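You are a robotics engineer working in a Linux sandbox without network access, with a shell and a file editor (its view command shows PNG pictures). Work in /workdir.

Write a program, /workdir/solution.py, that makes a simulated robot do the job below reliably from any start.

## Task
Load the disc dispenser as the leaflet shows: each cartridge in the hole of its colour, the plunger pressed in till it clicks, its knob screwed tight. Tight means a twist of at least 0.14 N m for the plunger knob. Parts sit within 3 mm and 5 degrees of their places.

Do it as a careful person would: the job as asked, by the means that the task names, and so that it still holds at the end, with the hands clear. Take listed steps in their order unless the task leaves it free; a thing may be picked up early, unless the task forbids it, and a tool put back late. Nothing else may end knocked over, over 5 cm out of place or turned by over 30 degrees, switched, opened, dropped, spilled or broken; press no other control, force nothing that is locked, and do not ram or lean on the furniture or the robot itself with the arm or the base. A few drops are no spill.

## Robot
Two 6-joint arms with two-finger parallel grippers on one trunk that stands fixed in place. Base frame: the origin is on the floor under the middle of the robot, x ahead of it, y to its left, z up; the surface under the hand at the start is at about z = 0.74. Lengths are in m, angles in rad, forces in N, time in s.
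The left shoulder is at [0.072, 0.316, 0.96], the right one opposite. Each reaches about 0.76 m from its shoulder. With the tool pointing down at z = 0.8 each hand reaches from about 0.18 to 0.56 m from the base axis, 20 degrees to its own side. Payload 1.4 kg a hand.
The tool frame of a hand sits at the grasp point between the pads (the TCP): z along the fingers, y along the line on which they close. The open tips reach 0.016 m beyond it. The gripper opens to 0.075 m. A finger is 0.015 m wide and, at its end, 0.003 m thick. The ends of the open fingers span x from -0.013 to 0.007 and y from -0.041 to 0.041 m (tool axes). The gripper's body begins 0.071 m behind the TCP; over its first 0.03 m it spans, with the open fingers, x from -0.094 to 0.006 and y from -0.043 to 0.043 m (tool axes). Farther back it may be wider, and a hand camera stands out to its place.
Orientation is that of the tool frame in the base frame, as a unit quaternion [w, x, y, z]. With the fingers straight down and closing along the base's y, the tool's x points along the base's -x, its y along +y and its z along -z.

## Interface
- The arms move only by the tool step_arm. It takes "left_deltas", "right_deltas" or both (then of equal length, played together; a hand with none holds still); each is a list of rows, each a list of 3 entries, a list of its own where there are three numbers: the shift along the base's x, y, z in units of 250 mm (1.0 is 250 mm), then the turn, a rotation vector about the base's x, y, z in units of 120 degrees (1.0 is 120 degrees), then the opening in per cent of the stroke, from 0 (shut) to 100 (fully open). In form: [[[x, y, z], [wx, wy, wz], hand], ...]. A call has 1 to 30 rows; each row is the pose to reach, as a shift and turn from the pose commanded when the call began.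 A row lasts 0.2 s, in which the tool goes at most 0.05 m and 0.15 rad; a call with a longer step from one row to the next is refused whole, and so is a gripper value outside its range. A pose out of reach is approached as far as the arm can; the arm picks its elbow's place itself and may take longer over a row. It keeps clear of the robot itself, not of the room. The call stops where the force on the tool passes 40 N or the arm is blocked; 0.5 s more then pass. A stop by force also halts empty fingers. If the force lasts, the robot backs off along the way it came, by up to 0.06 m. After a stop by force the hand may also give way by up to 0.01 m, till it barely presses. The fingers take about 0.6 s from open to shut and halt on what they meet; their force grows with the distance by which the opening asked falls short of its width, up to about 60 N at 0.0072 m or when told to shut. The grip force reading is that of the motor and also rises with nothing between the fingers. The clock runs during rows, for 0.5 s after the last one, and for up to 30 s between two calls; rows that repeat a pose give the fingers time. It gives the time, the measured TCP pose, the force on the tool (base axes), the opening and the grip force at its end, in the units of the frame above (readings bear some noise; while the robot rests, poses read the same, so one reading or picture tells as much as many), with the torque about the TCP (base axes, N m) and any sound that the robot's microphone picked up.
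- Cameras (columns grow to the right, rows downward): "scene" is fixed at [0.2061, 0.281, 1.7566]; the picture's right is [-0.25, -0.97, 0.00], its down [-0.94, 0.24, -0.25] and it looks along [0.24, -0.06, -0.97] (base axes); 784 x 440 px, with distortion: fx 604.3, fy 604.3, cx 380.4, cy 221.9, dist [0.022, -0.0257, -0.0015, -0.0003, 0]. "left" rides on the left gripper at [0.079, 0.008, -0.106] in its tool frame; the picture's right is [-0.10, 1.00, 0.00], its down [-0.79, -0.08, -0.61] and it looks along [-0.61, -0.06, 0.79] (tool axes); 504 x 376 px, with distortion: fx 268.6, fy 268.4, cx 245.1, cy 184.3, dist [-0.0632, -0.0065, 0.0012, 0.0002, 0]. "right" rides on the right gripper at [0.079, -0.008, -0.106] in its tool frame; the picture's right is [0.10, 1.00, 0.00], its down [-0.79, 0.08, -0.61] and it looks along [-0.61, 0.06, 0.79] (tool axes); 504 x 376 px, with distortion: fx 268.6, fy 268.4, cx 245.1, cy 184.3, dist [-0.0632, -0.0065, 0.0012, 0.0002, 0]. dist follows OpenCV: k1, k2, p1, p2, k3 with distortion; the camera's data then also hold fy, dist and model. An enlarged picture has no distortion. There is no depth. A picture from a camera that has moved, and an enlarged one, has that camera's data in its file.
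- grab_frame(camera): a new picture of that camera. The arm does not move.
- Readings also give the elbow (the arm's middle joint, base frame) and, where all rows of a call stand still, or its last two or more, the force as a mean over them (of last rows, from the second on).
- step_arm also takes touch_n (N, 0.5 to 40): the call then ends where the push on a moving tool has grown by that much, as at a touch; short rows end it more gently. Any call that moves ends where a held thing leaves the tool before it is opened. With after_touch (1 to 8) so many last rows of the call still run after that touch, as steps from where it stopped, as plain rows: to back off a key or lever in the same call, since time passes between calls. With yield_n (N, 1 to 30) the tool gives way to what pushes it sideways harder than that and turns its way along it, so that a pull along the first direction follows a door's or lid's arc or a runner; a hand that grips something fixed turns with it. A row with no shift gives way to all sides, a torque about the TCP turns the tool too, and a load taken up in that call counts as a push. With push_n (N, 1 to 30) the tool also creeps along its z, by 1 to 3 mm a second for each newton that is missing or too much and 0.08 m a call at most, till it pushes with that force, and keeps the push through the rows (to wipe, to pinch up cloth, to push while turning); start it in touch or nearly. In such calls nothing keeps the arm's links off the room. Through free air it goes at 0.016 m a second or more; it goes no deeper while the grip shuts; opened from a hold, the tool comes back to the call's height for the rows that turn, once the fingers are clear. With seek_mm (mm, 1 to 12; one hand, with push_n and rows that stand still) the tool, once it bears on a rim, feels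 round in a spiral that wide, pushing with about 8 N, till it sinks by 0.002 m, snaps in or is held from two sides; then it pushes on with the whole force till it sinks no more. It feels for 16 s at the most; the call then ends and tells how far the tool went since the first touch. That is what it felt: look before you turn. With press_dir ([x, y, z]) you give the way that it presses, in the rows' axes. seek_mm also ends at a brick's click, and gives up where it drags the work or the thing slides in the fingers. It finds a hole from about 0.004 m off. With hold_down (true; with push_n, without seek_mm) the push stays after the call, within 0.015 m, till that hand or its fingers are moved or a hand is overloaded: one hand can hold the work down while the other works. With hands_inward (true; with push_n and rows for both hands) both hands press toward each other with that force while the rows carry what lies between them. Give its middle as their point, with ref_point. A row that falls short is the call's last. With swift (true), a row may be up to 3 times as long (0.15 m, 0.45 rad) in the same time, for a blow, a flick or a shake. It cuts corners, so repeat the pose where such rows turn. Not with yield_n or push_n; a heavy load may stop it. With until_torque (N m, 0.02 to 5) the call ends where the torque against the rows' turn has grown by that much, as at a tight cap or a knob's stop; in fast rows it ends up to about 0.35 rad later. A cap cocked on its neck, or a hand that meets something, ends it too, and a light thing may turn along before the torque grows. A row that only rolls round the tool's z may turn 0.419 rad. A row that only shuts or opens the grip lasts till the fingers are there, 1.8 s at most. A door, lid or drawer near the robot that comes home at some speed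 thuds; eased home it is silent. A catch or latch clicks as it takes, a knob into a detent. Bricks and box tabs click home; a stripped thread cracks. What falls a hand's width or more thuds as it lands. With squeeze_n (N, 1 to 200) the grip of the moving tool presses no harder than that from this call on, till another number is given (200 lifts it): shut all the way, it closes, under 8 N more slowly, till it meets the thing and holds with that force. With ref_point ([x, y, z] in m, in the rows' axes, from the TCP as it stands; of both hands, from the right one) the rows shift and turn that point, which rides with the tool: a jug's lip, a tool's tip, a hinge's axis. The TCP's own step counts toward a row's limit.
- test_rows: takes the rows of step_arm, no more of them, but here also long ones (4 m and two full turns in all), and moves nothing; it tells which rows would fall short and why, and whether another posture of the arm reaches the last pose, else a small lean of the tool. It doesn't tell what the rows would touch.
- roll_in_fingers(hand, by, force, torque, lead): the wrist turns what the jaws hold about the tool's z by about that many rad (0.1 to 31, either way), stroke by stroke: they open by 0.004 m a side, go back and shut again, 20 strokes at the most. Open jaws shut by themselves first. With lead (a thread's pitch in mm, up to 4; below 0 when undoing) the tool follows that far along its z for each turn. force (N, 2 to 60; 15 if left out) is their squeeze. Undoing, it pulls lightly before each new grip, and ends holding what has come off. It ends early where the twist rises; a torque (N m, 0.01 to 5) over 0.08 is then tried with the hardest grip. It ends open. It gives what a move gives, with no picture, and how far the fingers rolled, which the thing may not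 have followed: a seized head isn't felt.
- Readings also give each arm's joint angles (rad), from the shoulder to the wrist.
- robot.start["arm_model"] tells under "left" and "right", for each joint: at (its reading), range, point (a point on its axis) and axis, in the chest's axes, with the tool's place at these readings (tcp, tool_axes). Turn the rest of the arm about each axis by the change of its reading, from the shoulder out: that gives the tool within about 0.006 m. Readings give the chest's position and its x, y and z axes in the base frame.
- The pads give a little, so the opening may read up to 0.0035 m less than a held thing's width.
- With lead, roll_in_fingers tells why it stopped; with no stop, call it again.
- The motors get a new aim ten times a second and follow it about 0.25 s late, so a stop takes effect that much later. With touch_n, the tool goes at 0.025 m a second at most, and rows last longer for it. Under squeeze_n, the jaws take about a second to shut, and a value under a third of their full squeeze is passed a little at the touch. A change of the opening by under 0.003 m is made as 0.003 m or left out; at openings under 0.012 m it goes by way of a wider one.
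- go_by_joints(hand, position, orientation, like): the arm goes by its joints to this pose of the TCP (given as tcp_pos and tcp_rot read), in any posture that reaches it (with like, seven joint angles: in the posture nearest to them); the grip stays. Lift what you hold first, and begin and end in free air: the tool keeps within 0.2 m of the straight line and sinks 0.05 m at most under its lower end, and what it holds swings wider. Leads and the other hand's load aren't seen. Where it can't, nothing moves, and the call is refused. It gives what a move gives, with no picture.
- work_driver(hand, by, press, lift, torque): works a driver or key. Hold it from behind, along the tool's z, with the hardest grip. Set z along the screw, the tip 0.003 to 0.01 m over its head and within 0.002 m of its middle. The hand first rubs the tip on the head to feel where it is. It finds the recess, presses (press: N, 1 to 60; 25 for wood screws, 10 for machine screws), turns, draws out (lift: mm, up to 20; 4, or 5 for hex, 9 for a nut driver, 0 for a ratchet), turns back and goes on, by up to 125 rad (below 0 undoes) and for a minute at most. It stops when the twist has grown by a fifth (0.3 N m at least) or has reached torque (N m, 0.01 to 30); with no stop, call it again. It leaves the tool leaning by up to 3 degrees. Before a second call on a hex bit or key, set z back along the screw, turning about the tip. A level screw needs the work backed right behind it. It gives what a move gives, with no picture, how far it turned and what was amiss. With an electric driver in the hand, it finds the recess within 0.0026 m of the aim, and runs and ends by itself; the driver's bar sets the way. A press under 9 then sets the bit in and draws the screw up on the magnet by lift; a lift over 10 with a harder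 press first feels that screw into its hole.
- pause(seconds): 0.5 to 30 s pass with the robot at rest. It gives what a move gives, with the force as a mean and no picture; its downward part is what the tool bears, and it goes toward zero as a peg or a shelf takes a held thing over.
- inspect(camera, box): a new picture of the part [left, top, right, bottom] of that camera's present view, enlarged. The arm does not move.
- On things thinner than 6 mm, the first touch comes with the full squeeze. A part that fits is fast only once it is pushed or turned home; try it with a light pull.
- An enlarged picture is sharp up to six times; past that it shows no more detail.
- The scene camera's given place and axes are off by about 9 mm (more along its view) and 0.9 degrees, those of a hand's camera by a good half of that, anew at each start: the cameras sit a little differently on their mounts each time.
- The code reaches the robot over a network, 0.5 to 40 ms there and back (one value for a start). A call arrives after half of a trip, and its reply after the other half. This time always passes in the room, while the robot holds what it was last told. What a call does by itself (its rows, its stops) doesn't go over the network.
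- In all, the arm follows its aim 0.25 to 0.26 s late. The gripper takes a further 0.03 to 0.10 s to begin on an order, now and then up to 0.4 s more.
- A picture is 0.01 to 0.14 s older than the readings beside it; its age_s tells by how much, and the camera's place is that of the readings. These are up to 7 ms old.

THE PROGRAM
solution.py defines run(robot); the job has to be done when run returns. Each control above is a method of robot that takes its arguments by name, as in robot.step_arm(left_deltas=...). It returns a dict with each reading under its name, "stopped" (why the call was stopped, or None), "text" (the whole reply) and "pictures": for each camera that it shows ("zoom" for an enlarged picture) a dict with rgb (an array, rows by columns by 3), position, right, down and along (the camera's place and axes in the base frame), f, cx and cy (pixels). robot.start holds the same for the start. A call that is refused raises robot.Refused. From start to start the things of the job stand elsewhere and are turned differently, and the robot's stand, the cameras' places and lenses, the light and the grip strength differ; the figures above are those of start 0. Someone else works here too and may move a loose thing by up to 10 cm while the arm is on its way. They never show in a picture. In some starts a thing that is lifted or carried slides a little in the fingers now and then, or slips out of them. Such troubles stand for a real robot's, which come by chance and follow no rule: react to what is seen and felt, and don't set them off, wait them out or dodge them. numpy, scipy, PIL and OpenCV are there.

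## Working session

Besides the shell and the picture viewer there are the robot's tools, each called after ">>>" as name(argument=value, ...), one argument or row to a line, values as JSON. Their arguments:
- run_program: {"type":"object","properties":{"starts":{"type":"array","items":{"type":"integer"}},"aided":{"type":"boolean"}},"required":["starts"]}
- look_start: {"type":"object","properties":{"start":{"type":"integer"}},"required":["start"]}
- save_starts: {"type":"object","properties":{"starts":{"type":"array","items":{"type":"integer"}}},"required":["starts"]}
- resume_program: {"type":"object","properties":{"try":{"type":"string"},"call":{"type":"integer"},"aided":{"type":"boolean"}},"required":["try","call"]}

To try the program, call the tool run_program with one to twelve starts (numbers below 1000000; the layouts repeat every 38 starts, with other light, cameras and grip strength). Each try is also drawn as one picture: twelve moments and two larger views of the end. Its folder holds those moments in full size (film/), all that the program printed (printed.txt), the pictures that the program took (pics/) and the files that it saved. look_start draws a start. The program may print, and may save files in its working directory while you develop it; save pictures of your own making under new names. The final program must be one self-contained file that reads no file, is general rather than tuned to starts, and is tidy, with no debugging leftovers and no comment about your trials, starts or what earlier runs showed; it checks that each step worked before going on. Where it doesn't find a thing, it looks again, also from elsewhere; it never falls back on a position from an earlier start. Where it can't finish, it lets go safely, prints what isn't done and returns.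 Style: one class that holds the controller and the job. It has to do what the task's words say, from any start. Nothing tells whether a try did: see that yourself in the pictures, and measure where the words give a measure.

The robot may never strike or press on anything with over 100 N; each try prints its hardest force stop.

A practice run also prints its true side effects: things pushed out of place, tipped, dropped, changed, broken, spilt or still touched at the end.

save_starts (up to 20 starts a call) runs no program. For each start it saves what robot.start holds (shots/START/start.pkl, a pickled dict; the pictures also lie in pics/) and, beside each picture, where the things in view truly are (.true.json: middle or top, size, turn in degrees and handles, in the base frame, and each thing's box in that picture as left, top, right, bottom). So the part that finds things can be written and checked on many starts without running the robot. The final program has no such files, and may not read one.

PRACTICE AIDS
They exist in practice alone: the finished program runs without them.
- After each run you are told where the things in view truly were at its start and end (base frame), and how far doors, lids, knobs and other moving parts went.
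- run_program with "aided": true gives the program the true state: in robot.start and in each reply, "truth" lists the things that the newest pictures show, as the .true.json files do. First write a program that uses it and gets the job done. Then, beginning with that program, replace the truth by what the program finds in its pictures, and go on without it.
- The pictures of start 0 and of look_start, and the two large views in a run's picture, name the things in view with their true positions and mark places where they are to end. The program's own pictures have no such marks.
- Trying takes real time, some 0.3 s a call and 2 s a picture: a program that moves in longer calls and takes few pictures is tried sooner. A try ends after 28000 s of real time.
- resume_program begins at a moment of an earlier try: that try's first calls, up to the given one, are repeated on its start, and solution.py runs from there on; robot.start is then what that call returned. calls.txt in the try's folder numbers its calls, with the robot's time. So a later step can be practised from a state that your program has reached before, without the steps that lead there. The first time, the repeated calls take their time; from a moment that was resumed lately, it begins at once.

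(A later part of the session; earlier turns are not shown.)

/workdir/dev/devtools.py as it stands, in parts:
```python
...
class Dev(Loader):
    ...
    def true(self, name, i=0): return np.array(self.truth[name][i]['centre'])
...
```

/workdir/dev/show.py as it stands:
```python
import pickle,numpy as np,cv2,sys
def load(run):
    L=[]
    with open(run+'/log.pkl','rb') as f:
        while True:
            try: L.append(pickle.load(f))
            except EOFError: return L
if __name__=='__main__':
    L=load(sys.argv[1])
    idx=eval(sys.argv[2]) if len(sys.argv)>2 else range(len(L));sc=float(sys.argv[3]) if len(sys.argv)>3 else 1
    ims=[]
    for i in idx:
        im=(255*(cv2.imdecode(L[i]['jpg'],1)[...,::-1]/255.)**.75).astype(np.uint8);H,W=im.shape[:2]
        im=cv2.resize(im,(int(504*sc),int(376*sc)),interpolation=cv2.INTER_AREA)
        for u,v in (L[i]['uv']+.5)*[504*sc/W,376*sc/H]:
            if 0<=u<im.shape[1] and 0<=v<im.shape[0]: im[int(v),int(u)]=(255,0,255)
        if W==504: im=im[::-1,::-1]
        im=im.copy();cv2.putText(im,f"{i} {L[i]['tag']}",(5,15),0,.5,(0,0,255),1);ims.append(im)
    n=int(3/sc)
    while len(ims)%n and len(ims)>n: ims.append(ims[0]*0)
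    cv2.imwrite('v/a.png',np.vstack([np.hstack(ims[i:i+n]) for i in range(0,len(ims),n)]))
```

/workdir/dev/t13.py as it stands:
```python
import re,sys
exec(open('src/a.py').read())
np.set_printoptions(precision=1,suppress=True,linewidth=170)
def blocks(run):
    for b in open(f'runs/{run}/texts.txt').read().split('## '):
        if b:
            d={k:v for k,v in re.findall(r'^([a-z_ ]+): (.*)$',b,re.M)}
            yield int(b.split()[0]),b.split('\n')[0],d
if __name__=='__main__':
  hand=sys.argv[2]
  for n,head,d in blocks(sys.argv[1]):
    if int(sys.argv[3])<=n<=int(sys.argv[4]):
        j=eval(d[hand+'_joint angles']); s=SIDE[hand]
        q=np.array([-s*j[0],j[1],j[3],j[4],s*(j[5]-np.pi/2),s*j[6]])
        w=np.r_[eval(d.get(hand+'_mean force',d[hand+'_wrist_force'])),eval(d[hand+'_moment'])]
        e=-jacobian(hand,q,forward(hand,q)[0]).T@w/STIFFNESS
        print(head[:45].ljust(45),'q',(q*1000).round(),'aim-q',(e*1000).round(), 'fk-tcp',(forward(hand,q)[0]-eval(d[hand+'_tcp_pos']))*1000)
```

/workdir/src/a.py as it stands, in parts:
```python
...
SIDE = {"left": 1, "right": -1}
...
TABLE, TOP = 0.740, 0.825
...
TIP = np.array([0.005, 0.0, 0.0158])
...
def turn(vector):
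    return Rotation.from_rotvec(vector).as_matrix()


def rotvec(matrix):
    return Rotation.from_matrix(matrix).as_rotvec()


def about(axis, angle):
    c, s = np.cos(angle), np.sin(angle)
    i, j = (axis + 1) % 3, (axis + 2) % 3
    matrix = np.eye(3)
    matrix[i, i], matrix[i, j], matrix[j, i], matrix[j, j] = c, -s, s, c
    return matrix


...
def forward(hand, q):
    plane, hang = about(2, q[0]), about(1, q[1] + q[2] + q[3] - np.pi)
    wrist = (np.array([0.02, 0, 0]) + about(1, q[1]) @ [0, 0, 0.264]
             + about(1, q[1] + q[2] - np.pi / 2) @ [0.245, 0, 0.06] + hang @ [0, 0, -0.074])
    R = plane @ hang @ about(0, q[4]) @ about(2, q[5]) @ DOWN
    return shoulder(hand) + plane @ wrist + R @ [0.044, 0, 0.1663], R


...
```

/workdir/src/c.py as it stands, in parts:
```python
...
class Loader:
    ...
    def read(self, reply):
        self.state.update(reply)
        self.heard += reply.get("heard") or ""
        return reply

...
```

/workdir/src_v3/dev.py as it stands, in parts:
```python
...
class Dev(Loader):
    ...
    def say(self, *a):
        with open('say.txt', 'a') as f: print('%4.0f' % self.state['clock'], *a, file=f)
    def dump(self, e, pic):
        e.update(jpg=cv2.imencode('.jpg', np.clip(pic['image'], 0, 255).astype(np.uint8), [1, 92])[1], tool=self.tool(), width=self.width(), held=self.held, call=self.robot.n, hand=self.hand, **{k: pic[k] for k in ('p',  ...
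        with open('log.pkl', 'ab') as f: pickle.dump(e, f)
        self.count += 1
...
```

View /workdir/v/b.png

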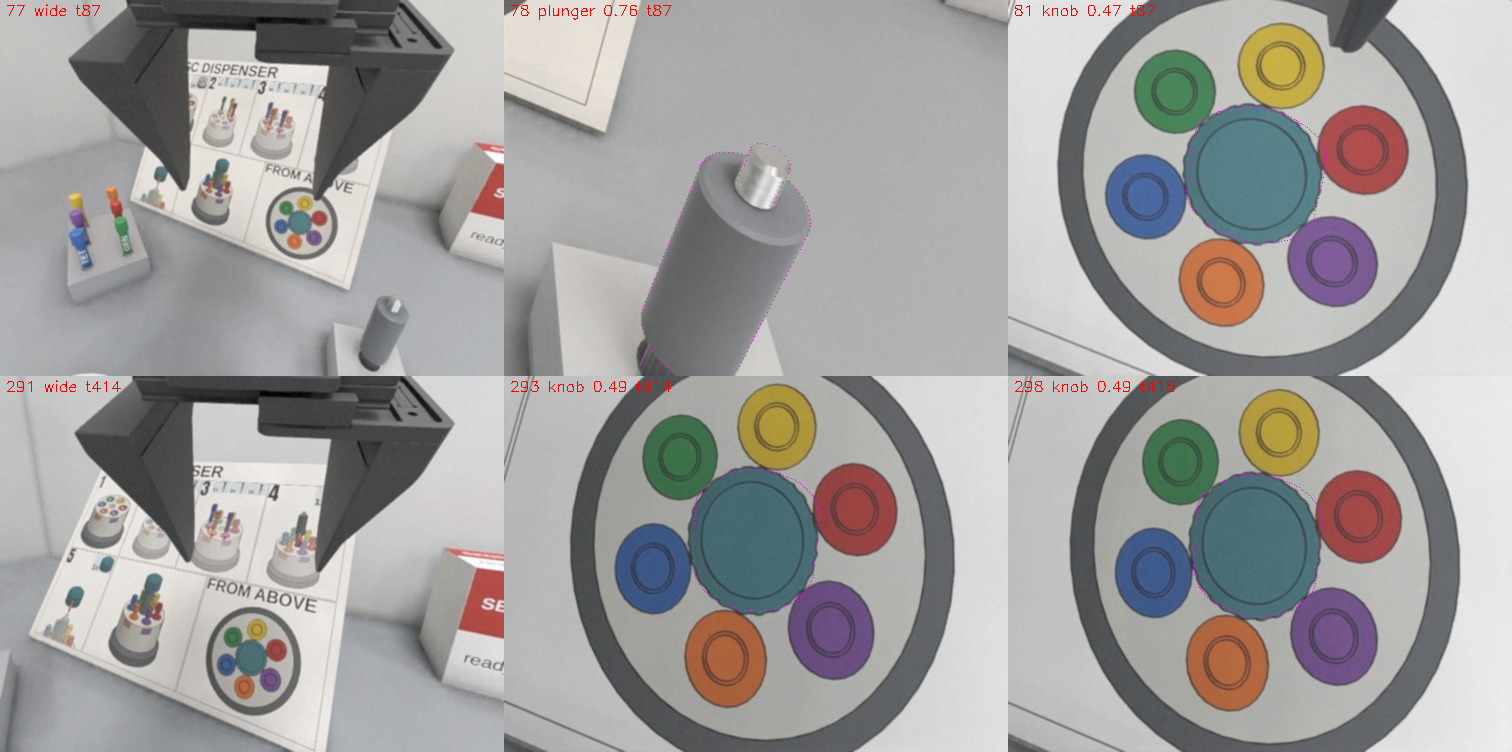

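View /workdir/v/a.png

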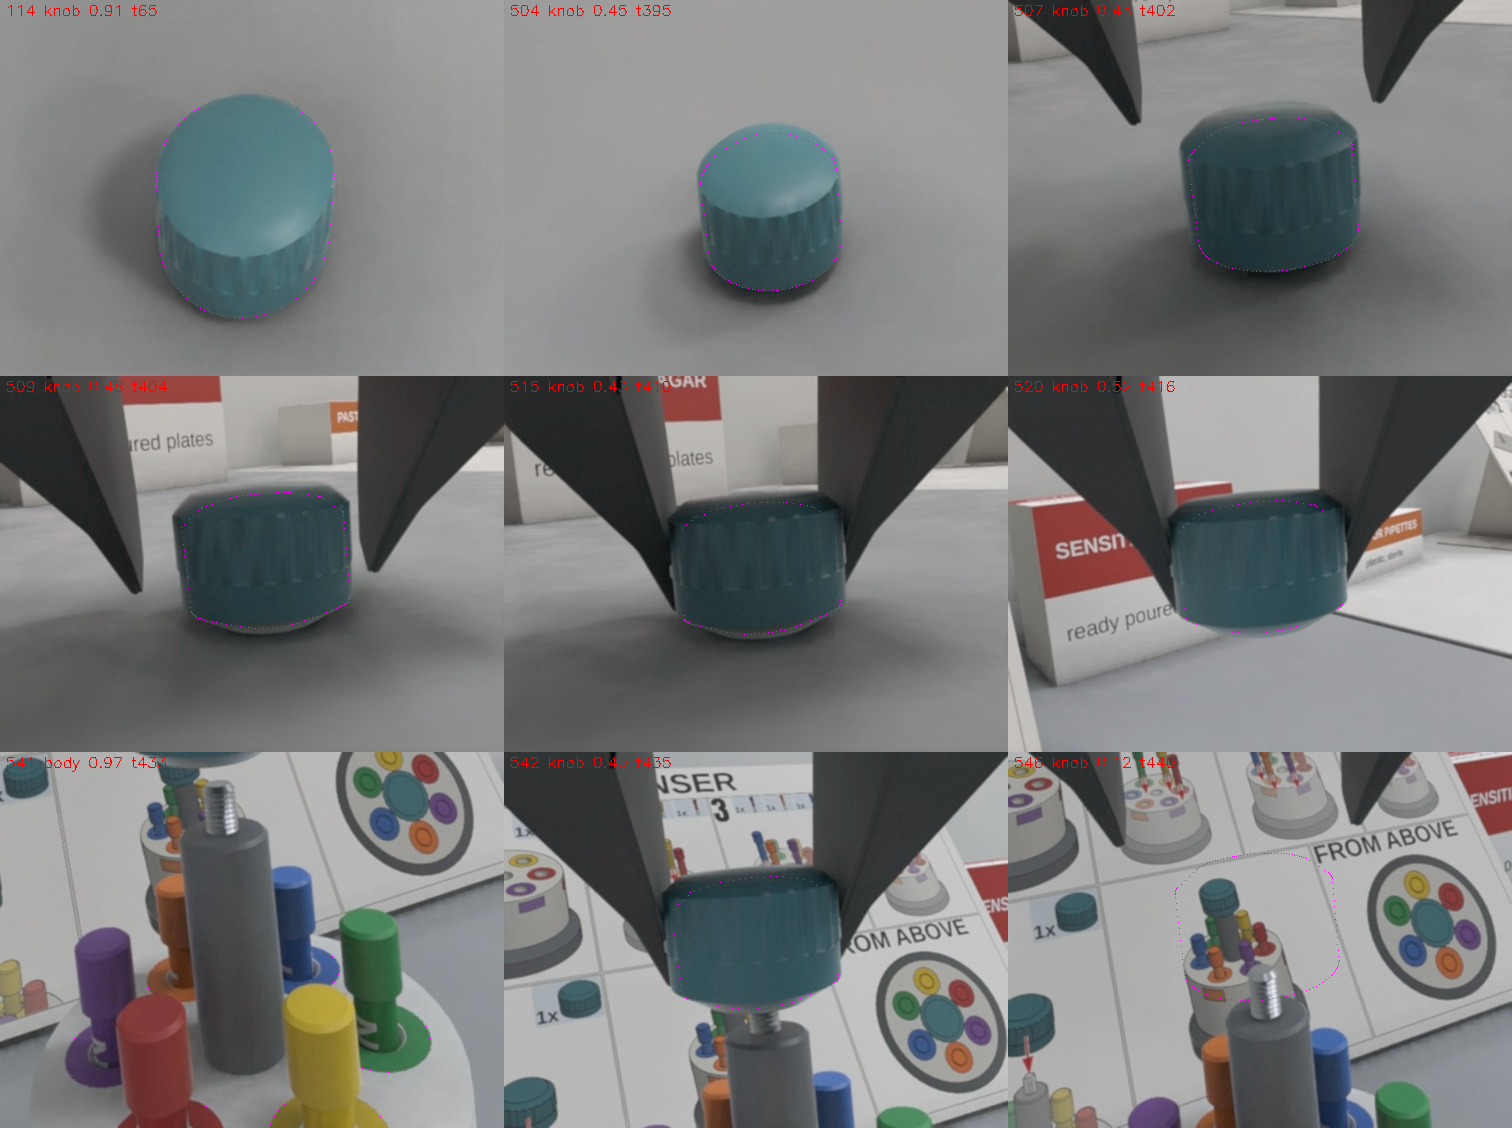

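View /workdir/runs/023_start14/film.png

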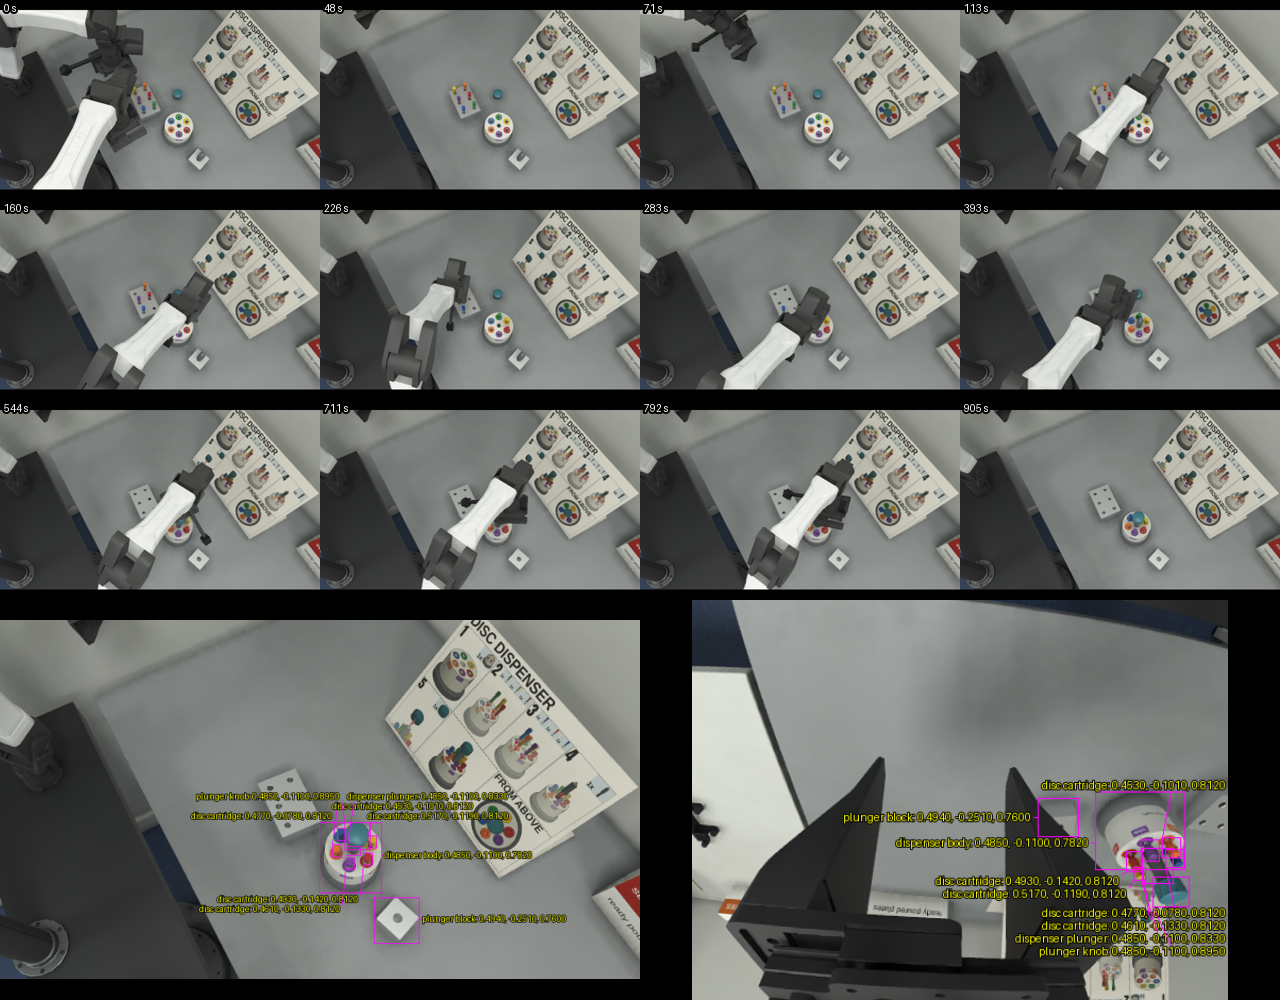

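```bash
cd /workdir && python3 dev/t13.py 023_start14 right 382 396 | cut -c1-130; python3 - <<'E'
import sys; sys.path.insert(0,'dev')
from show import load
import numpy as np
exec(open('src/a.py').read())
np.set_printoptions(precision=3,suppress=True,linewidth=170)
L=load('runs/023_start14')
b=[e for e in L[:294] if e['name']=='body'][-1]['pose'][0]; print('body',b)
for i in (297,299,301,303):
    p,R=L[i]['tool']; print(i,p,'yaw',np.degrees(np.arctan2(R[1,2],R[0,2])),'z',R[:,2])
    for nm,pt in [('plunger top',b+[0,0,0.066]),('shoulder',b+[0,0,0.054]),('body top',b)]:
        print('   ',nm,R.T@(pt-p))
E
ls runs/023_start14/film; grep -n "^39[0-5] " runs/023_start14/calls.txt
```

```text
382 step_arm {'right_deltas': 9}              q [ 564.  216. 1904.  271.   25.   -2.] aim-q [-2. -0. 12. 68. -4. -4.] fk-tcp [-0.3
384 step_arm {'right_deltas': 11}             q [ 532.  866. 1025.  494.   40.   21.] aim-q [   3.  -12.  -18. -106.    8.    1.] 
385 step_arm {'right_deltas': 12}             q [ 532.  981. 1223.  195.   40.   23.] aim-q [  -8.   46.    6. -132.    1.    4.] 
387 step_arm {'right_deltas': 8}              q [ 532. 1002. 1189.  230.   37.   21.] aim-q [ -11.   93.   20. -201.   15.   10.] 
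389 step_arm {'right_deltas': 8}              q [ 532. 1000. 1190.  229.   37.   21.] aim-q [ -11.  115.   43. -129.   18.   15.] 
391 step_arm {'right_deltas': 9}              q [ 546. 1037. 1131.  243.   42.   -9.] aim-q [ -22.  163.   66. -141.   19.   43.] 
393 step_arm {'right_deltas': 12}             q [ 538. 1019. 1148.  253.   51.   -5.] aim-q [  6.  26.   5. -82.   7. -24.] fk-tcp
394 pause {'seconds': 2}                      q [ 536. 1018. 1148.  257.   47.   -5.] aim-q [  3.  17.   5. -35.   7. -10.] fk-tcp
395 step_arm {'right_deltas': 3}              q [ 536. 1018. 1148.  257.   47.   -5.] aim-q [  6.  17.   5. -34.  15.  -8.] fk-tcp
396 step_arm {'right_deltas': 13}             q [531. 944. 770. 677.  54.  -9.] aim-q [ -2.  -7.  -7. -35.   4.  -5.] fk-tcp [ 0.2
body [ 0.501 -0.12   0.826]
297 [0.583 0.011 0.81 ] yaw 32.256018930208874 z [ 0.593  0.374 -0.713]
    plunger top [ 0.042 -0.067 -0.157]
    shoulder [ 0.051 -0.067 -0.148]
    body top [ 0.088 -0.067 -0.11 ]
299 [0.583 0.011 0.805] yaw 32.04618675563567 z [ 0.581  0.363 -0.729]
    plunger top [ 0.042 -0.067 -0.159]
    shoulder [ 0.05  -0.067 -0.15 ]
    body top [ 0.087 -0.067 -0.111]
301 [0.584 0.011 0.806] yaw 32.04287397200209 z [ 0.582  0.364 -0.727]
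    plunger top [ 0.043 -0.067 -0.159]
    shoulder [ 0.051 -0.067 -0.15 ]
    body top [ 0.088 -0.067 -0.111]
303 [0.586 0.024 0.804] yaw 33.24566311623532 z [ 0.579  0.38  -0.722]
    plunger top [ 0.045 -0.076 -0.168]
    shoulder [ 0.053 -0.077 -0.159]
    body top [ 0.091 -0.078 -0.12 ]
00_0s.png
01_48s.png
02_71s.png
03_113s.png
04_160s.png
05_226s.png
06_283s.png
07_393s.png
08_544s.png
09_711s.png
10_792s.png
11_905s.png
390:390 403.2 s inspect
391:391 405.7 s step_arm
392:392 405.7 s inspect
393:393 408.2 s step_arm
394:394 410.7 s pause
395:395 411.8 s step_arm
```

View /workdir/start0/pics/000_scene.png

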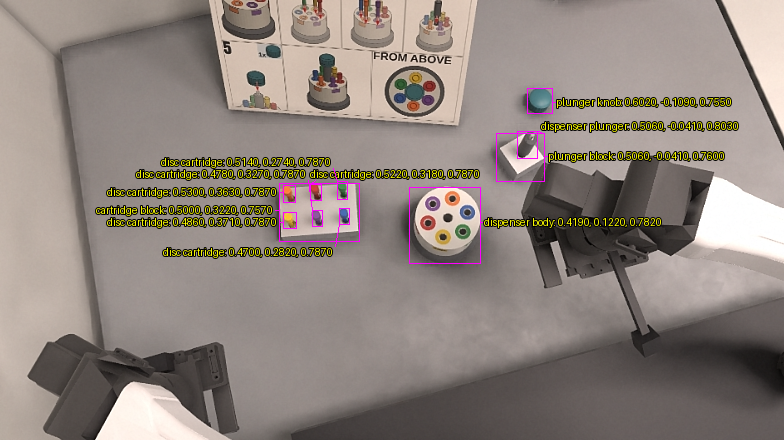

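```bash
cd /workdir && ls shots | tr '\n' ' '; ls shots/0 shots/0/pics; python3 -c "
import json;d=json.load(open('shots/0/pics/000_scene.true.json'));print(str(d)[:700])"; grep -h " cal " runs/023*/say.txt | cut -c1-170; ls runs | tail -n 30 | tr '\n' ' '; du -sh runs
```

```text
0 1 10 11 12 13 14 15 16 17 18 19 2 20 21 22 23 24 25 26 27 28 29 3 30 31 32 33 34 35 36 37 4 5 6 7 8 9 shots/0:
pics
start.pkl

shots/0/pics:
000_left.json
000_left.png
000_left.true.json
000_right.json
000_right.png
000_right.true.json
000_scene.json
000_scene.png
000_scene.true.json
{'time_s': 0.0, 'things': [{'name': 'dispenser body', 'centre': [0.419, 0.122, 0.782], 'size': [0.12, 0.12, 0.085], 'yaw': 61.0, 'tilt': 0, 'foot_top_z': [0.74, 0.825], 'box': [409, 187, 480, 263]}, {'name': 'disc cartridge', 'centre': [0.522, 0.318, 0.787], 'size': [0.014, 0.014, 0.084], 'yaw': -100.0, 'tilt': 0, 'foot_top_z': [0.745, 0.829], 'box': [310, 184, 321, 200]}, {'name': 'disc cartridge', 'centre': [0.486, 0.371, 0.787], 'size': [0.014, 0.014, 0.084], 'yaw': -100.0, 'tilt': 0, 'foot_top_z': [0.745, 0.829], 'box': [283, 212, 296, 228]}, {'name': 'disc cartridge', 'centre': [0.514, 0.274, 0.787], 'size': [0.014, 0.014, 0.084], 'yaw': -100.0, 'tilt': 0, 'foot_top_z': [0.745, 0.829], 
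  39 cal left 5 [-0.  -0.1  0.5  2.4  1.5  0.3] [ 0.1  0.  -0.1] [ 0.14 -0.51 -0.01] res 1.6 0.67 elbow [1.57, 1.23, 2.41, 1.25, 1.67]
  62 cal right 5 [-0.   0.2  0.  -3.  -5.3 -1.7] [ 0.2 -0.  -0.1] [-0.1  -0.33  0.03] res 1.6 0.56 elbow [1.04, 1.03, 1.99, 1.01, 0.98]
  40 cal right 5 [-0.   0.1 -0.2 -0.8 -0.4  1. ] [ 0.1 -0.1 -0. ] [-0.14 -0.33  0.02] res 1.4 0.54 elbow [1.83, 1.48, 2.48, 1.44, 1.74]
  65 cal left 5 [-0.   0.2 -0.1 -1.5  0.9 -3.2] [ 0.1  0.  -0.2] [0.05 0.32 0.01] res 1.6 0.48 elbow [1.06, 1.07, 2.17, 1.06, 1.29]
  41 cal right 5 [-0.  -0.1  0.4 -1.7 -1.4 -1.1] [ 0.1 -0.1 -0.1] [-0.05 -0.1   0.04] res 1.8 0.73 elbow [1.2, 1.04, 2.14, 1.0, 1.08]
  67 cal left 5 [ 0.   0.1  1.3  4.2  2.1 -2.8] [0.4 0.  0.1] [-0.09  0.03  0.02] res 2.3 0.88 elbow [1.35, 1.02, 2.22, 0.98, 1.35]
  42 cal right 5 [ 0.  -0.3  0.1 -1.8 -1.   0. ] [ 0.1 -0.1 -0.1] [ 0.04 -0.03  0.03] res 2.5 0.68 elbow [1.46, 1.02, 2.29, 0.97, 1.38]
  65 cal left 5 [-0.   0.3  0.6  2.1  1.1  1. ] [ 0.2 -0.  -0. ] [-0.05 -0.1   0.  ] res 2.4 0.69 elbow [1.12, 1.16, 1.7, 1.0, 1.08]
  38 cal left 5 [ 0.   0.3  0.5  3.3  0.9 -1.4] [ 0.1 -0.1  0.1] [ 0.16 -0.07  0.04] res 1.7 0.67 elbow [1.04, 0.97, 2.04, 1.03, 0.98]
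  61 cal right 5 [ 0.   0.3  0.1  0.9  0.7 -0.2] [ 0.1 -0.  -0.1] [0.13 0.46 0.02] res 1.5 0.54 elbow [0.99, 0.98, 1.55, 1.16, 1.07]
  38 cal left 5 [ 0.  -0.2  0.  -2.1  0.7  1.1] [-0.   0.  -0.1] [ 0.08  0.07 -0.01] res 2.5 0.77 elbow [1.02, 0.98, 2.08, 1.01, 1.03]
  58 cal right 5 [-0.   0.2  0.1 -0.5  0.2  0.7] [ 0.1  0.  -0. ] [-0.08 -0.03 -0.01] res 1.2 0.4 elbow [1.03, 1.18, 1.35, 1.14, 1.01]
  38 cal right 5 [ 0.  -0.2  0.4 -1.2 -2.5  2.4] [ 0.1  0.  -0.1] [ 0.12  0.23 -0.03] res 1.6 0.71 elbow [1.27, 1.07, 2.18, 1.0, 1.2]
  61 cal left 5 [ 0.   0.6  0.5  3.6 -0.2 -2. ] [ 0.1 -0.  -0.1] [-0.19 -0.26  0.03] res 1.3 0.54 elbow [1.03, 1.02, 1.84, 1.11, 1.04]
  37 cal left 5 [-0.  -0.   0.7  2.3 -0.8 -1. ] [ 0.1 -0.1 -0. ] [0.17 0.57 0.07] res 1.2 0.59 elbow [0.98, 1.05, 2.0, 0.98, 0.98]
  59 cal right 5 [ 0.   0.4 -0.1 -1.3 -0.2  2.2] [ 0.1 -0.  -0.1] [ 0.11 -0.2   0.01] res 1.3 0.62 elbow [1.03, 1.07, 1.6, 1.2, 1.09]
  38 cal right 5 [ 0.   0.1 -0.2 -1.   0.4 -1.6] [ 0.1 -0.1 -0.1] [-0.17 -0.25  0.05] res 1.0 0.46 elbow [1.0, 1.03, 2.02, 1.06, 1.01]
  63 cal left 5 [-0.  -0.1  0.3 -1.6 -0.1  1.8] [ 0.1  0.  -0.1] [ 0.03 -0.   -0.02] res 1.3 0.62 elbow [1.03, 0.96, 2.08, 1.04, 1.04]
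  36 cal right 5 [ 0.   0.1  0.4  3.2  1.7 -2.1] [ 0.2 -0.1  0. ] [-0.28 -0.07  0.06] res 1.0 0.41 elbow [1.05, 1.06, 2.1, 1.04, 0.96]
  60 cal left 5 [-0.   0.3 -0.1 -5.6 -0.5  0.5] [ 0.  0. -0.] [-0.03  0.6  -0.01] res 2.3 0.79 elbow [1.18, 1.24, 1.06, 1.27, 1.0]
  42 cal right 5 [ 0.   0.   0.1 -2.8 -1.6  1.2] [ 0.  -0.  -0.2] [-0.06 -0.51  0.02] res 1.8 0.73 elbow [1.52, 1.0, 2.31, 1.01, 1.39]
  68 cal left 5 [-0.   0.2  0.1 -0.8  1.5  1. ] [-0.  -0.  -0.1] [-0.23  0.34  0.01] res 3.4 1.2 elbow [1.5, 1.16, 2.39, 1.17, 1.62]
  41 cal right 5 [-0.  -0.  -0.5 -3.1 -1.5  4.7] [ 0.  -0.  -0.1] [ 0.36  0.44 -0.01] res 1.6 0.65 elbow [1.26, 1.01, 2.2, 0.99, 1.11]
  67 cal left 5 [-0.  -0.1  0.2 -0.7  1.9  2.1] [ 0.2  0.  -0.1] [ 0.02  0.31 -0.03] res 1.4 0.61 elbow [1.33, 1.0, 2.34, 1.08, 1.57]
020_start1 020_start12 020_start18 020_start2 020_start29 020_start33 020_start4 021_start0 021_start1 021_start12 021_start18 021_start29 021_start30 021_start5 021_start6 021_start8 021_start9 022_start0 023_start0 023_start10 023_start11 023_start14 023_start15 023_start16 023_start17 023_start18 023_start19 023_start20 023_start21 023_start5 3.6G	runs
```

```bash
cd /workdir && cat > dev/t14.py <<'E'
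import sys,json,pickle,glob,os
sys.path.insert(0,'dev')
from show import load
from t13 import *
np.set_printoptions(precision=1,suppress=True,linewidth=190)
def data(run):
    cache=f'dev/cache_{run}.pkl'
    if os.path.exists(cache): return pickle.load(open(cache,'rb'))
    L=load('runs/'+run); Q={}
    for n,head,d in blocks(run):
        Q[n]={}
        for h,s in SIDE.items():
            j=eval(d[h+'_joint angles']); Q[n][h]=np.array([-s*j[0],j[1],j[3],j[4],s*(j[5]-np.pi/2),s*j[6]])
    ns=np.array(sorted(Q)); out=[]
    tcal={l.split()[2]:float(l.split()[0]) for l in open(f'runs/{run}/say.txt') if ' cal ' in l}
    for e in L:
        if e['name']=='wide': continue
        n=ns[ns<=e['call']].max(); p,R=e['pose']; tp,tR=e['tool']
        out.append(dict(name=e['name'],q=Q[n][e['hand']],n=n,hand=e['hand'],share=e['q'],t=float(e['tag'].split('t')[-1]),lp=e['R'].T@(p-e['p']),lR=e['R'].T@R,mount=(tR.T@(e['p']-tp),tR.T@e['R']),held=e['held'],width=e['width'],p=p,tp=tp))
    pickle.dump((out,tcal),open(cache,'wb')); return out,tcal
def truth(run):
    s=int(run.split('start')[1])%38; T={}
    for f in glob.glob(f'shots/{s}/pics/*.true.json'):
        for t in json.load(open(f))['things']: T.setdefault(t['name'],set()).add(tuple(t['centre']))
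    return T
def fit(S,mount0,link,prior=(0.012,0.08)):
    hands=list(S)
    def mount(h,x): return TIP+x[6:9]+turn(x[9:])@(mount0[h][0]-TIP),turn(x[9:])@mount0[h][1]
    def world(h,x,e):
        cp,cR=mount(h,x); tp,tR=forward(h,e['q']+x[:6]); return tp+tR@(cp+cR@e['lp']),tR@cR@e['lR']
    def misses(X):
        r=[];means=[]
        for h,x in zip(hands,X.reshape(-1,12)):
            f=[world(h,x,e) for e in S[h]]
            r+=[np.ravel([[(p[2]-TOP)/.001,*(R[:2,2]/.003)] for p,R in f]),np.ravel([[*((p1-p0)[:2]/.0015),rotvec(R1@R0.T)[2]/.005] for (p0,R0),(p1,R1) in zip(f,f[1:])]),x[:3]/prior[0],x[3:6]/prior[1],x[6:9]/.0005,x[9:]/.007]
            means.append(f)
        if link:
            (p0,R0),(p1,R1)=means[0][-1],means[1][0]
            r.append(np.r_[(p1-p0)[:2]/link,rotvec(R1@R0.T)[2]/.005])
        return np.concatenate(r)
    res=least_squares(misses,np.zeros(12*len(hands)),loss='soft_l1',x_scale=.01)
    res=least_squares(misses,res.x,loss='cauchy',f_scale=2,x_scale=.01)
    X=dict(zip(hands,res.x.reshape(-1,12)))
    return X,lambda e:world(e['hand'],X[e['hand']],e)
if __name__=='__main__':
  tot={}
  for run in sorted(os.path.basename(r) for r in glob.glob('runs/02[13]_*')):
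    D,tcal=data(run); T=truth(run)
    if 'dispenser body' not in T: continue
    body=np.array(list(T['dispenser body'])[0]); S={}; mount0={}
    for h in tcal:
        by={}
        for e in D:
            if e['name']=='body' and e['hand']==h and e['t']<=tcal[h] and e['share']>.5: by[e['n']]=e
        S[h]=list(by.values())[-5:]
        m=[e for e in D if e['hand']==h and e['t']>tcal[h]+1]; 
        mount0[h]=(m[0]['mount'][0] if m else S[h][-1]['mount'][0],S[h][0]['mount'][1])
    line=run
    for tag,link,prior in [('sep',0,(.012,.08)),('joint',.0015,(.012,.08)),('tight',.0015,(.004,.08)),('septight',0,(.004,.08))]:
        X,W=fit(S,mount0,link,prior)
        errs=[(np.mean([W(e)[0] for e in S[h]],0)-body)[:2]*1000 for h in SIDE]
        # knob seen from close
        k=[e for e in D if e['name']=='knob' and e['share']>.6 and e['held'] is None and e['p'][2]<.8 and e['tp'][2]<.82]
        ke=(W(k[0])[0]-list(T['plunger knob'])[0]-[0,0,.016])*1000 if k and 'plunger knob' in T else np.zeros(3)
        k=[e for e in D if e['name']=='plunger' and e['share']>.6 and e['held'] is None and e['p'][2]<.875 and e['tp'][2]<.88]
        pe=(W(k[0])[0]-list(T['dispenser plunger'])[0]-[0,0,.058])*1000 if k and 'dispenser plunger' in T else np.zeros(3)
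        tot.setdefault(tag,[]).append(np.r_[np.ravel(errs),ke,pe])
        if tag in('sep','joint'): line+=f' | {tag} {np.ravel(errs).round()} k{ke.round()} p{pe.round()}'
    print(line,flush=True)
  for t in tot: print(t,np.sqrt(np.mean(np.square(tot[t]),0)))
E
python3 dev/t14.py
```

```text
021_start0 | sep [ -8.   4.  24. -11.] k[ 19. -19.  -2.] p[-5.  4.  3.] | joint [-4. 13. -2. 11.] k[ 7. 16. -2.] p[ 4. 15.  3.]
021_start1 | sep [ 1. -5. 13.  6.] k[14.  2.  1.] p[12.  4. -1.] | joint [10.  7. 12.  9.] k[13.  5.  1.] p[11.  7. -1.]
021_start12 | sep [  2.   1. -10.   1.] k[-1.  1.  3.] p[-11.  -1.  -0.] | joint [-5. -9. -5. -6.] k[ -6. -11.   3.] p[ -9. -10.  -0.]
021_start18 | sep [-9. -3.  8.  2.] k[ 8. -3. -0.] p[-13.  -5.   3.] | joint [-2. 14. -1. 12.] k[ 3. 12. -0.] p[-1. 13.  3.]
021_start29 | sep [-10.   1.  -1.   4.] k[-2. -0.  1.] p[-12.  -0.   2.] | joint [-6.  6. -5. 10.] k[-3.  5.  1.] p[-7.  4.  2.]
021_start30 | sep [-0.  5. -7. 10.] k[-5.  7. -2.] p[-1.  3.  0.] | joint [-1.  4. -0.  2.] k[-5. -1. -3.] p[-2.  3.  0.]
021_start5 | sep [ 6.  3. 21. -4.] k[19. -8.  1.] p[5. 3. 2.] | joint [9. 7. 9. 8.] k[17.  6.  1.] p[9. 6. 2.]
021_start6 | sep [10. -1. -0. -3.] k[-1. -4. -1.] p[-0. -5. -1.] | joint [ 4. -8.  3. -8.] k[ 1. -8. -1.] p[  2. -11.  -1.]
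021_start8 | sep [-1. -4.  6.  1.] k[3. 3. 1.] p[4. 0. 1.] | joint [3. 2. 4. 4.] k[2. 4. 1.] p[3. 3. 1.]
021_start9 | sep [-6. -0.  7. -6.] k[10. -6.  4.] p[ 8. -8.  1.] | joint [-1.  4.  0.  5.] k[-2. 10.  4.] p[2. 6. 1.]
023_start0 | sep [ -9.   4.  23. -11.] k[ 17. -19.  -2.] p[-5.  3.  3.] | joint [-4. 13. -3. 12.] k[ 5. 15. -2.] p[ 4. 15.  3.]
023_start10 | sep [11.  2.  6. -1.] k[0. 0. 0.] p[ 5. -2. -0.] | joint [ 6. -3.  6. -1.] k[0. 0. 0.] p[ 5. -3. -0.]
023_start11 | sep [-15.   6.   9.  -0.] k[ 8. -3. -1.] p[-16.   8.  -0.] | joint [-8. 16. -7. 17.] k[-1. 21. -1.] p[-8. 22. -0.]
023_start14 | sep [-8.  0. 10. -2.] k[13. -1.  3.] p[ 9. -4.  1.] | joint [ 3. 10.  4. 12.] k[ 3. 16.  3.] p[ 7. 10.  1.]
023_start15 | sep [-11.   3.  -3.   6.] k[0. 0. 0.] p[-11.  -2.   4.] | joint [-8. 10. -6.  8.] k[0. 0. 0.] p[-5.  3.  4.]
023_start16 | sep [12.  2.  3.  3.] k[13. -0.  4.] p[12.  1.  0.] | joint [11. -3. 10. -5.] k[ 9. -4.  4.] p[ 9. -2.  0.]
023_start17 | sep [-15.  -2.   9.  -7.] k[ 6. -8.  0.] p[ 6. -9. -1.] | joint [-4. 10. -2. 11.] k[ 6. 15.  0.] p[ 1. 15. -1.]
023_start18 | sep [-10.  -3.   8.   3.] k[0. 0. 0.] p[-14.  -5.   3.] | joint [-2. 14.  0. 12.] k[0. 0. 0.] p[-2. 12.  3.]
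023_start19 | sep [ 8. -3.  6.  5.] k[ 7.  3. -0.] p[ 5. -5.  2.] | joint [ 9. -1.  8.  1.] k[ 7. -0. -0.] p[ 6. -3.  2.]
023_start20 | sep [ 21.  -5. -12.   6.] k[-14.   9.   1.] p[-16.   8.   2.] | joint [-18. -34. -16. -32.] k[ -9. -26.   1.] p[ -4. -17.   2.]
023_start21 | sep [ 8.  1. 15. -2.] k[13. -6. -3.] p[14. -5. -3.] | joint [ 9.  2. 10.  3.] k[13. -1. -3.] p[12.  1. -3.]
023_start5 | sep [ 6.  3. 21. -4.] k[19. -8.  0.] p[20. -7. -0.] | joint [9. 7. 9. 9.] k[17.  7.  0.] p[12.  7. -0.]
sep [ 9.8  3.2 12.1  5.4 11.   7.3  1.9 10.4  4.9  1.9]
joint [ 7.3 11.3  7.  11.1  7.8 11.1  1.9  6.7 10.4  1.9]
tight [9.7 3.4 8.  3.7 9.3 3.  1.7 8.8 3.6 1.9]
septight [ 9.7  3.1 12.   5.4 10.9  7.3  1.7 10.3  4.9  1.9]
```

```bash
cd /workdir && python3 - <<'E'
s=open('dev/t14.py').read()
s=s.replace("[('sep',0,(.012,.08)),('joint',.0015,(.012,.08)),('tight',.0015,(.004,.08)),('septight',0,(.004,.08))]","[('sep',0,(.012,.08)),('joint',.0015,(np.array([.004,.03,.03]),.08)),('j2',.0015,(np.array([.004,.06,.06]),.08)),('j3',.003,(np.array([.004,.02,.02]),.08)),('s3',0,(np.array([.004,.05,.05]),.08))]")
s=s.replace("if tag in('sep','joint'): line+=f' | {tag} {np.ravel(errs).round()} k{ke.round()} p{pe.round()}'","if tag in('joint',): line+=f' | {tag} {np.ravel(errs).round()} k{ke.round()} p{pe.round()}'+' '.join(str(np.degrees(X[h][:6])) for h in SIDE)")
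open('dev/t14.py','w').write(s)
E
python3 dev/t14.py
```

```text
021_start0 | joint [-8.  4. 10.  2.] k[13.  0. -2.] p[-4.  4.  3.][ 0.  -0.1  0.3  2.6  1.5  0.6] [ 1.9  0.2 -0.2 -2.7 -5.4 -2. ]
021_start1 | joint [ 9.  6. 12.  7.] k[12.  3.  1.] p[10.  5. -1.][ 1.2  0.1  0.2 -0.3 -0.9 -1.3] [ 0.1 -0.5  0.4 -2.7  0.8 -0.9]
021_start12 | joint [ 0. -1. -9.  1.] k[-2. -1.  3.] p[-10.  -1.  -0.][-0.2 -0.1  0.9  0.3  1.4  3.6] [-0.   0.3  0.2  2.5  0.3  2.5]
021_start18 | joint [-8. -0.  8. -1.] k[ 7. -4.  0.] p[-11.  -1.   3.][ 0.4  0.1  0.8  2.1 -0.7 -0.8] [-0.1 -0.3  0.7 -1.5 -0.4  2. ]
021_start29 | joint [-8.  2. -4.  5.] k[-5.  2.  1.] p[-9. -0.  2.][ 0.2  0.6 -0.3  3.3  0.6 -1. ] [ 0.3 -0.3  0.8  0.6  0.3 -0.4]
021_start30 | joint [-1.  5. -1.  4.] k[-4.  0. -3.] p[-2.  4.  0.][ 0.  -0.1  0.3  0.7  1.3 -1.2] [-0.7  0.5  0.2  1.3  1.4 -2.2]
021_start5 | joint [ 8.  5. 10.  7.] k[17.  6.  1.] p[7. 5. 3.][ 0.3 -0.1  0.4 -0.8  1.9  2.2] [ 1.8  0.1 -0.4 -3.2 -1.5  4.4]
021_start6 | joint [ 9. -3.  0. -3.] k[-0. -4. -1.] p[ 0. -5. -1.][-0.2  0.1  0.1 -2.  -0.3 -2.2] [-0.1  0.   0.7  0.2 -0.9  4. ]
021_start8 | joint [ 2. -1.  4.  1.] k[2. 3. 1.] p[3. 1. 1.][ 0.4  0.4 -0.   0.9 -0.4  1. ] [ 0.1 -0.2  0.4 -0.7 -0.6 -2.6]
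021_start9 | joint [-5. -1.  3. -0.] k[4. 3. 5.] p[ 4. -1.  1.][ 0.1  0.6  0.5  2.   0.5 -2.8] [ 0.9 -0.5  0.7 -1.1 -2.9  0.3]
023_start0 | joint [-9.  4. 10.  1.] k[11. -1. -3.] p[-5.  3.  3.][ 0.  -0.1  0.3  2.6  1.5  0.5] [ 1.8  0.2 -0.1 -2.8 -5.3 -2. ]
023_start10 | joint [ 7. -2.  7. -0.] k[0. 0. 0.] p[ 6. -2. -1.][-0.6  0.3 -0.2 -1.6  0.9 -2.9] [-0.1  0.3 -0.6 -0.6 -0.5  0.8]
023_start11 | joint [-15.   5.   4.   5.] k[ 5.  4. -1.] p[-16.   7.  -0.][-0.1  0.2  1.1  4.2  2.1 -2.6] [ 0.7 -0.1  0.4 -1.7 -1.4 -1.3]
023_start14 | joint [-7. -1.  9. -0.] k[12.  1.  3.] p[ 8. -2.  1.][-0.   0.6  0.2  2.3  1.1  1.3] [ 0.2 -0.3  0.2 -1.8 -1.  -0.2]
023_start15 | joint [-9.  7. -5.  5.] k[0. 0. 0.] p[-7.  1.  4.][ 0.5  0.3  0.4  3.3  1.  -1.3] [ 0.1 -0.1  0.9  0.5  0.7 -0.4]
023_start16 | joint [11.  1.  9. -0.] k[12. -0.  4.] p[10.  2.  0.][-0.1 -0.4  0.4 -2.3  0.7  0.9] [-0.5  0.8 -0.9 -0.2  0.2  0.8]
023_start17 | joint [-15.  -4.   7.  -4.] k[ 6. -4.  0.] p[ 5. -5. -1.][-0.1  0.8 -0.   3.8 -0.2 -1.6] [ 0.4 -0.2  0.5 -1.3 -2.4  2. ]
023_start18 | joint [-7.  3.  8.  1.] k[0. 0. 0.] p[-10.   1.   3.][ 0.7 -0.   1.   2.  -0.8 -0.8] [-0.1  0.2  0.1 -1.3 -0.2  2. ]
023_start19 | joint [ 8. -1.  7.  3.] k[ 7.  1. -0.] p[ 5. -3.  1.][ 0.1 -0.3  0.7 -1.7 -0.   1.8] [-0.2  0.1 -0.2 -0.9  0.4 -1.6]
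023_start20 | joint [ 24.   0. -12.   4.] k[-14.   7.   1.] p[-15.   7.   2.][ 0.2  0.   0.5 -5.9 -0.2  0.9] [-0.2  0.   0.5  3.2  1.7 -2.2]
023_start21 | joint [ 9.  1. 11.  1.] k[13. -2. -3.] p[12. -0. -3.][ 0.1  0.4  0.  -0.9  1.5  1.4] [ 0.6  0.   0.  -2.7 -1.6  0.9]
023_start5 | joint [ 8.  5. 10.  8.] k[17.  6.  0.] p[13.  6. -0.][ 0.4 -0.   0.3 -0.8  1.9  2.3] [ 1.8  0.  -0.4 -3.2 -1.4  4.5]
sep [ 9.8  3.2 12.1  5.4 11.   7.3  1.9 10.4  4.9  1.9]
joint [9.8 3.4 8.  3.8 9.3 3.2 2.  8.9 3.7 1.9]
j2 [9.7 3.4 8.  3.8 9.3 3.2 2.  8.9 3.7 1.9]
j3 [ 9.9  2.6  9.7  3.4 10.1  3.7  2.   9.7  3.9  1.9]
s3 [10.1  3.3 12.1  5.4 11.1  7.3  2.  10.6  4.9  1.9]
```

```bash
cd /workdir && cat > dev/t15.py <<'E'
from t14 import *
np.set_printoptions(precision=1,suppress=True,linewidth=190)
H={'dispenser body':.043,'plunger knob':.016,'dispenser plunger':.058,'disc cartridge':.042}
rows={}
for run in sorted(os.path.basename(r) for r in glob.glob('runs/023_*')):
    D,tcal=data(run); T=truth(run)
    if 'dispenser body' not in T: continue
    for h in SIDE:
        by={}
        for e in D:
            if e['hand']!=h or e['t']>430: continue
            key={'body':'dispenser body','knob':'plunger knob','plunger':'dispenser plunger'}.get(e['name'],'disc cartridge')
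            if key not in T: continue
            c=np.array(list(T[key]))+[0,0,H[key]]; d=np.linalg.norm(c-e['p'],axis=1)
            if e['share']>.6 and (e['name']=='body' or (e['held'] is None and e['lp'][2]<.17 and d.min()<.03)): by[e['n'],e['name']]=dict(e,true=c[d.argmin()])
        S=list(by.values())
        if len(S)<30: continue
        S=S[:8]+S[8::max(1,len(S)//30)]
        m0=([e for e in D if e['hand']==h and e['t']>tcal[h]+1][0]['mount'][0],S[0]['mount'][1])
        for model in ('none','base','plane','tool'):
            def misses(x):
                r=[]
                for e in S:
                    tp,tR=forward(h,e['q']+x[:6])
                    tp=tp+{'none':0*x[12:],'base':x[12:],'plane':about(2,e['q'][0])@x[12:],'tool':tR@x[12:]}[model]
                    cR=turn(x[9:12])@m0[1]; cp=TIP+x[6:9]+turn(x[9:12])@(m0[0]-TIP)
                    r.append((tp+tR@(cp+cR@e['lp'])-e['true'])/.0015)
                    if e['name']=='body': r.append((tR@cR@e['lR'])[:2,2]/.005)
                return np.r_[np.concatenate(r),x[:6]/.08,x[6:9]/.0005,x[9:12]/.007,x[12:]/.03]
            res=least_squares(misses,np.zeros(15),loss='soft_l1',x_scale=.01); x=res.x
            print(run,h[0],model.ljust(5),len(S),'cost %.0f'%res.cost,np.degrees(x[:6]),x[12:]*1000,flush=True)
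E
cd /workdir && PYTHONPATH=dev python3 dev/t15.py
```

```text
Traceback (most recent call last):
  File "/workdir/dev/t15.py", line 1, in <module>
    from t14 import *
  File "/workdir/dev/t14.py", line 3, in <module>
    from show import load
  File "/workdir/dev/show.py", line 1, in <module>
    import pickle,numpy as np,cv2,sys
ModuleNotFoundError: No module named 'cv2'
```

```bash
cd /workdir && python3 dev/t15.py
```

```text
023_start0 l none  42 cost 59 [ 0.   1.6 -1.9  2.8  1.6  0.3] [0. 0. 0.]
023_start0 l base  42 cost 17 [-0.7 -0.2  0.2  2.8  1.5  0.4] [11.3  0.2 -1.4]
023_start0 l plane 42 cost 41 [-0.8 -0.1 -0.2  3.1  1.6  0.4] [ 9.1  5.8 -2.7]
023_start0 l tool  42 cost 59 [ 0.   1.6 -1.8  2.7  1.6  0.3] [-0.6  0.1 -0.9]
023_start10 l none  38 cost 22 [-1.1 -0.7  1.3 -2.1  1.  -3.1] [0. 0. 0.]
023_start10 l base  38 cost 17 [-0.9  0.1  0.7 -2.2  1.  -3. ] [-3.8  1.5  2.5]
023_start10 l plane 38 cost 20 [-0.6  0.2  0.7 -2.3  1.  -3.1] [-3.8 -4.1  3.2]
023_start10 l tool  38 cost 16 [-1.2 -0.2  1.  -2.1  1.  -3. ] [ 2.6  0.5 -2.9]
023_start11 l none  47 cost 124 [ 0.6  3.  -2.9  5.   2.1 -2.8] [0. 0. 0.]
023_start11 l base  47 cost 29 [-1.1 -0.1  0.4  5.3  1.9 -2.6] [22.5  2.  -5.8]
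023_start11 l plane 47 cost 72 [-0.3 -0.3  0.   5.9  2.  -2.7] [17.   6.5 -8.5]
023_start11 l tool  47 cost 120 [ 0.4  2.6 -2.4  5.   2.1 -2.6] [-3.1  1.3  1.6]
023_start14 r none  36 cost 33 [ 0.7 -1.2  1.4 -1.7 -1.  -0.1] [0. 0. 0.]
023_start14 r base  36 cost 14 [ 0.   0.  -0.1 -1.8 -1.  -0.1] [-10.5   1.7   0.7]
023_start14 r plane 36 cost 17 [ 0.8  0.  -0.4 -1.6 -1.  -0.1] [-9.5 -0.6 -1. ]
023_start14 r tool  36 cost 24 [ 0.8 -0.6  0.7 -1.7 -1.1 -0.2] [ 4.9 -0.9 -3. ]
023_start15 l none  48 cost 75 [ 0.3  2.5 -3.   4.3  0.8 -1.5] [0. 0. 0.]
023_start15 l base  48 cost 32 [-0.8 -0.1  0.6  3.6  0.9 -1.5] [16.6  4.5 -1.9]
023_start15 l plane 48 cost 56 [ 1.8  0.5 -0.9  4.5  0.9 -1.6] [ 10.3 -12.9  -4.5]
023_start15 l tool  48 cost 72 [ 0.6  2.5 -2.7  4.   0.8 -1.7] [-2.7 -2.5 -1.1]
023_start16 l none  36 cost 42 [-0.5 -1.8  2.3 -2.4  0.8  1.2] [0. 0. 0.]
023_start16 l base  36 cost 17 [-0.3  0.1 -0.1 -2.2  0.7  1.4] [-11.    1.    1.2]
023_start16 l plane 36 cost 24 [-0.9  0.4 -0.6 -2.1  0.8  1.2] [-11.5   3.9   1.7]
023_start16 l tool  36 cost 33 [-0.5 -1.3  1.6 -2.2  0.8  1.3] [ 5.3 -0.2 -1.6]
023_start17 l none  39 cost 28 [ 1.2  2.9 -3.4  5.  -0.2 -1.8] [0. 0. 0.]
023_start17 l base  39 cost 17 [-0.2  1.1 -0.3  3.9 -0.3 -1.9] [15.8  4.9  0.7]
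023_start17 l plane 39 cost 25 [ 1.6  2.2 -2.5  5.  -0.2 -2. ] [ 3.9 -4.  -1.2]
023_start17 l tool  39 cost 28 [ 1.3  3.1 -3.4  4.9 -0.2 -1.9] [-1.1 -0.7 -1.1]
023_start18 l none  43 cost 57 [ 0.8  1.9 -2.1  3.1 -0.9 -1.4] [0. 0. 0.]
023_start18 l base  43 cost 29 [-0.2  0.   0.6  2.6 -0.9 -1.4] [12.8  4.7 -1. ]
023_start18 l plane 43 cost 39 [ 3.2  0.6 -0.9  3.4 -0.7 -1.6] [  6.5 -21.7  -4.3]
023_start18 l tool  43 cost 57 [ 1.   1.9 -2.   3.  -1.  -1.6] [-0.6 -1.9 -0.3]
023_start19 l none  45 cost 51 [-0.1 -1.3  2.  -1.9  0.1  1.8] [0. 0. 0.]
023_start19 l base  45 cost 27 [-0.5  0.1  0.7 -2.1  0.   1.8] [-4.8  7.1  2.5]
023_start19 l plane 45 cost 40 [-0.7  0.1 -0.2 -1.3 -0.   1.6] [-8.2  5.3 -1.1]
023_start19 l tool  45 cost 44 [-0.1 -1.   1.4 -1.5  0.   1.8] [ 4.3 -0.5 -0.7]
023_start20 r none  36 cost 117 [-0.7  2.6 -3.3  4.2  1.6 -1.9] [0. 0. 0.]
023_start20 r base  36 cost 27 [-0.6 -0.7  0.5  4.   1.6 -2.2] [16.7 -2.2 -4.7]
023_start20 r plane 36 cost 87 [ 1.9 -0.2  0.5  3.5  1.7 -2.2] [ 13.9 -22.5  -2.3]
023_start20 r tool  36 cost 116 [-0.6  2.4 -2.7  3.9  1.6 -2. ] [-1.8 -1.3 -0.4]
023_start21 l none  46 cost 34 [-0.6 -0.7  1.3 -1.3  1.5  1. ] [0. 0. 0.]
023_start21 l base  46 cost 30 [-0.6 -0.1  0.7 -1.3  1.6  1. ] [-2.7  2.2  0.8]
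023_start21 l plane 46 cost 31 [ 0.6 -0.3  0.6 -1.   1.6  0.8] [-3.2 -8.7 -0.6]
023_start21 l tool  46 cost 30 [-0.6 -0.5  0.9 -1.1  1.5  1.1] [ 3.1 -0.2 -0.8]
023_start5 l none  39 cost 19 [-0.6 -0.4  0.6 -0.7  1.9  2.1] [0. 0. 0.]
023_start5 l base  39 cost 15 [-0.8 -0.1  0.  -0.6  1.9  2. ] [-1.6  2.8 -1.3]
023_start5 l plane 39 cost 16 [-0.  -0.2 -0.3 -0.2  1.9  2. ] [-3.3 -4.6 -3.1]
023_start5 l tool  39 cost 14 [-0.6 -0.3  0.1 -0.4  1.9  2. ] [ 3.8 -0.3  0.9]
```

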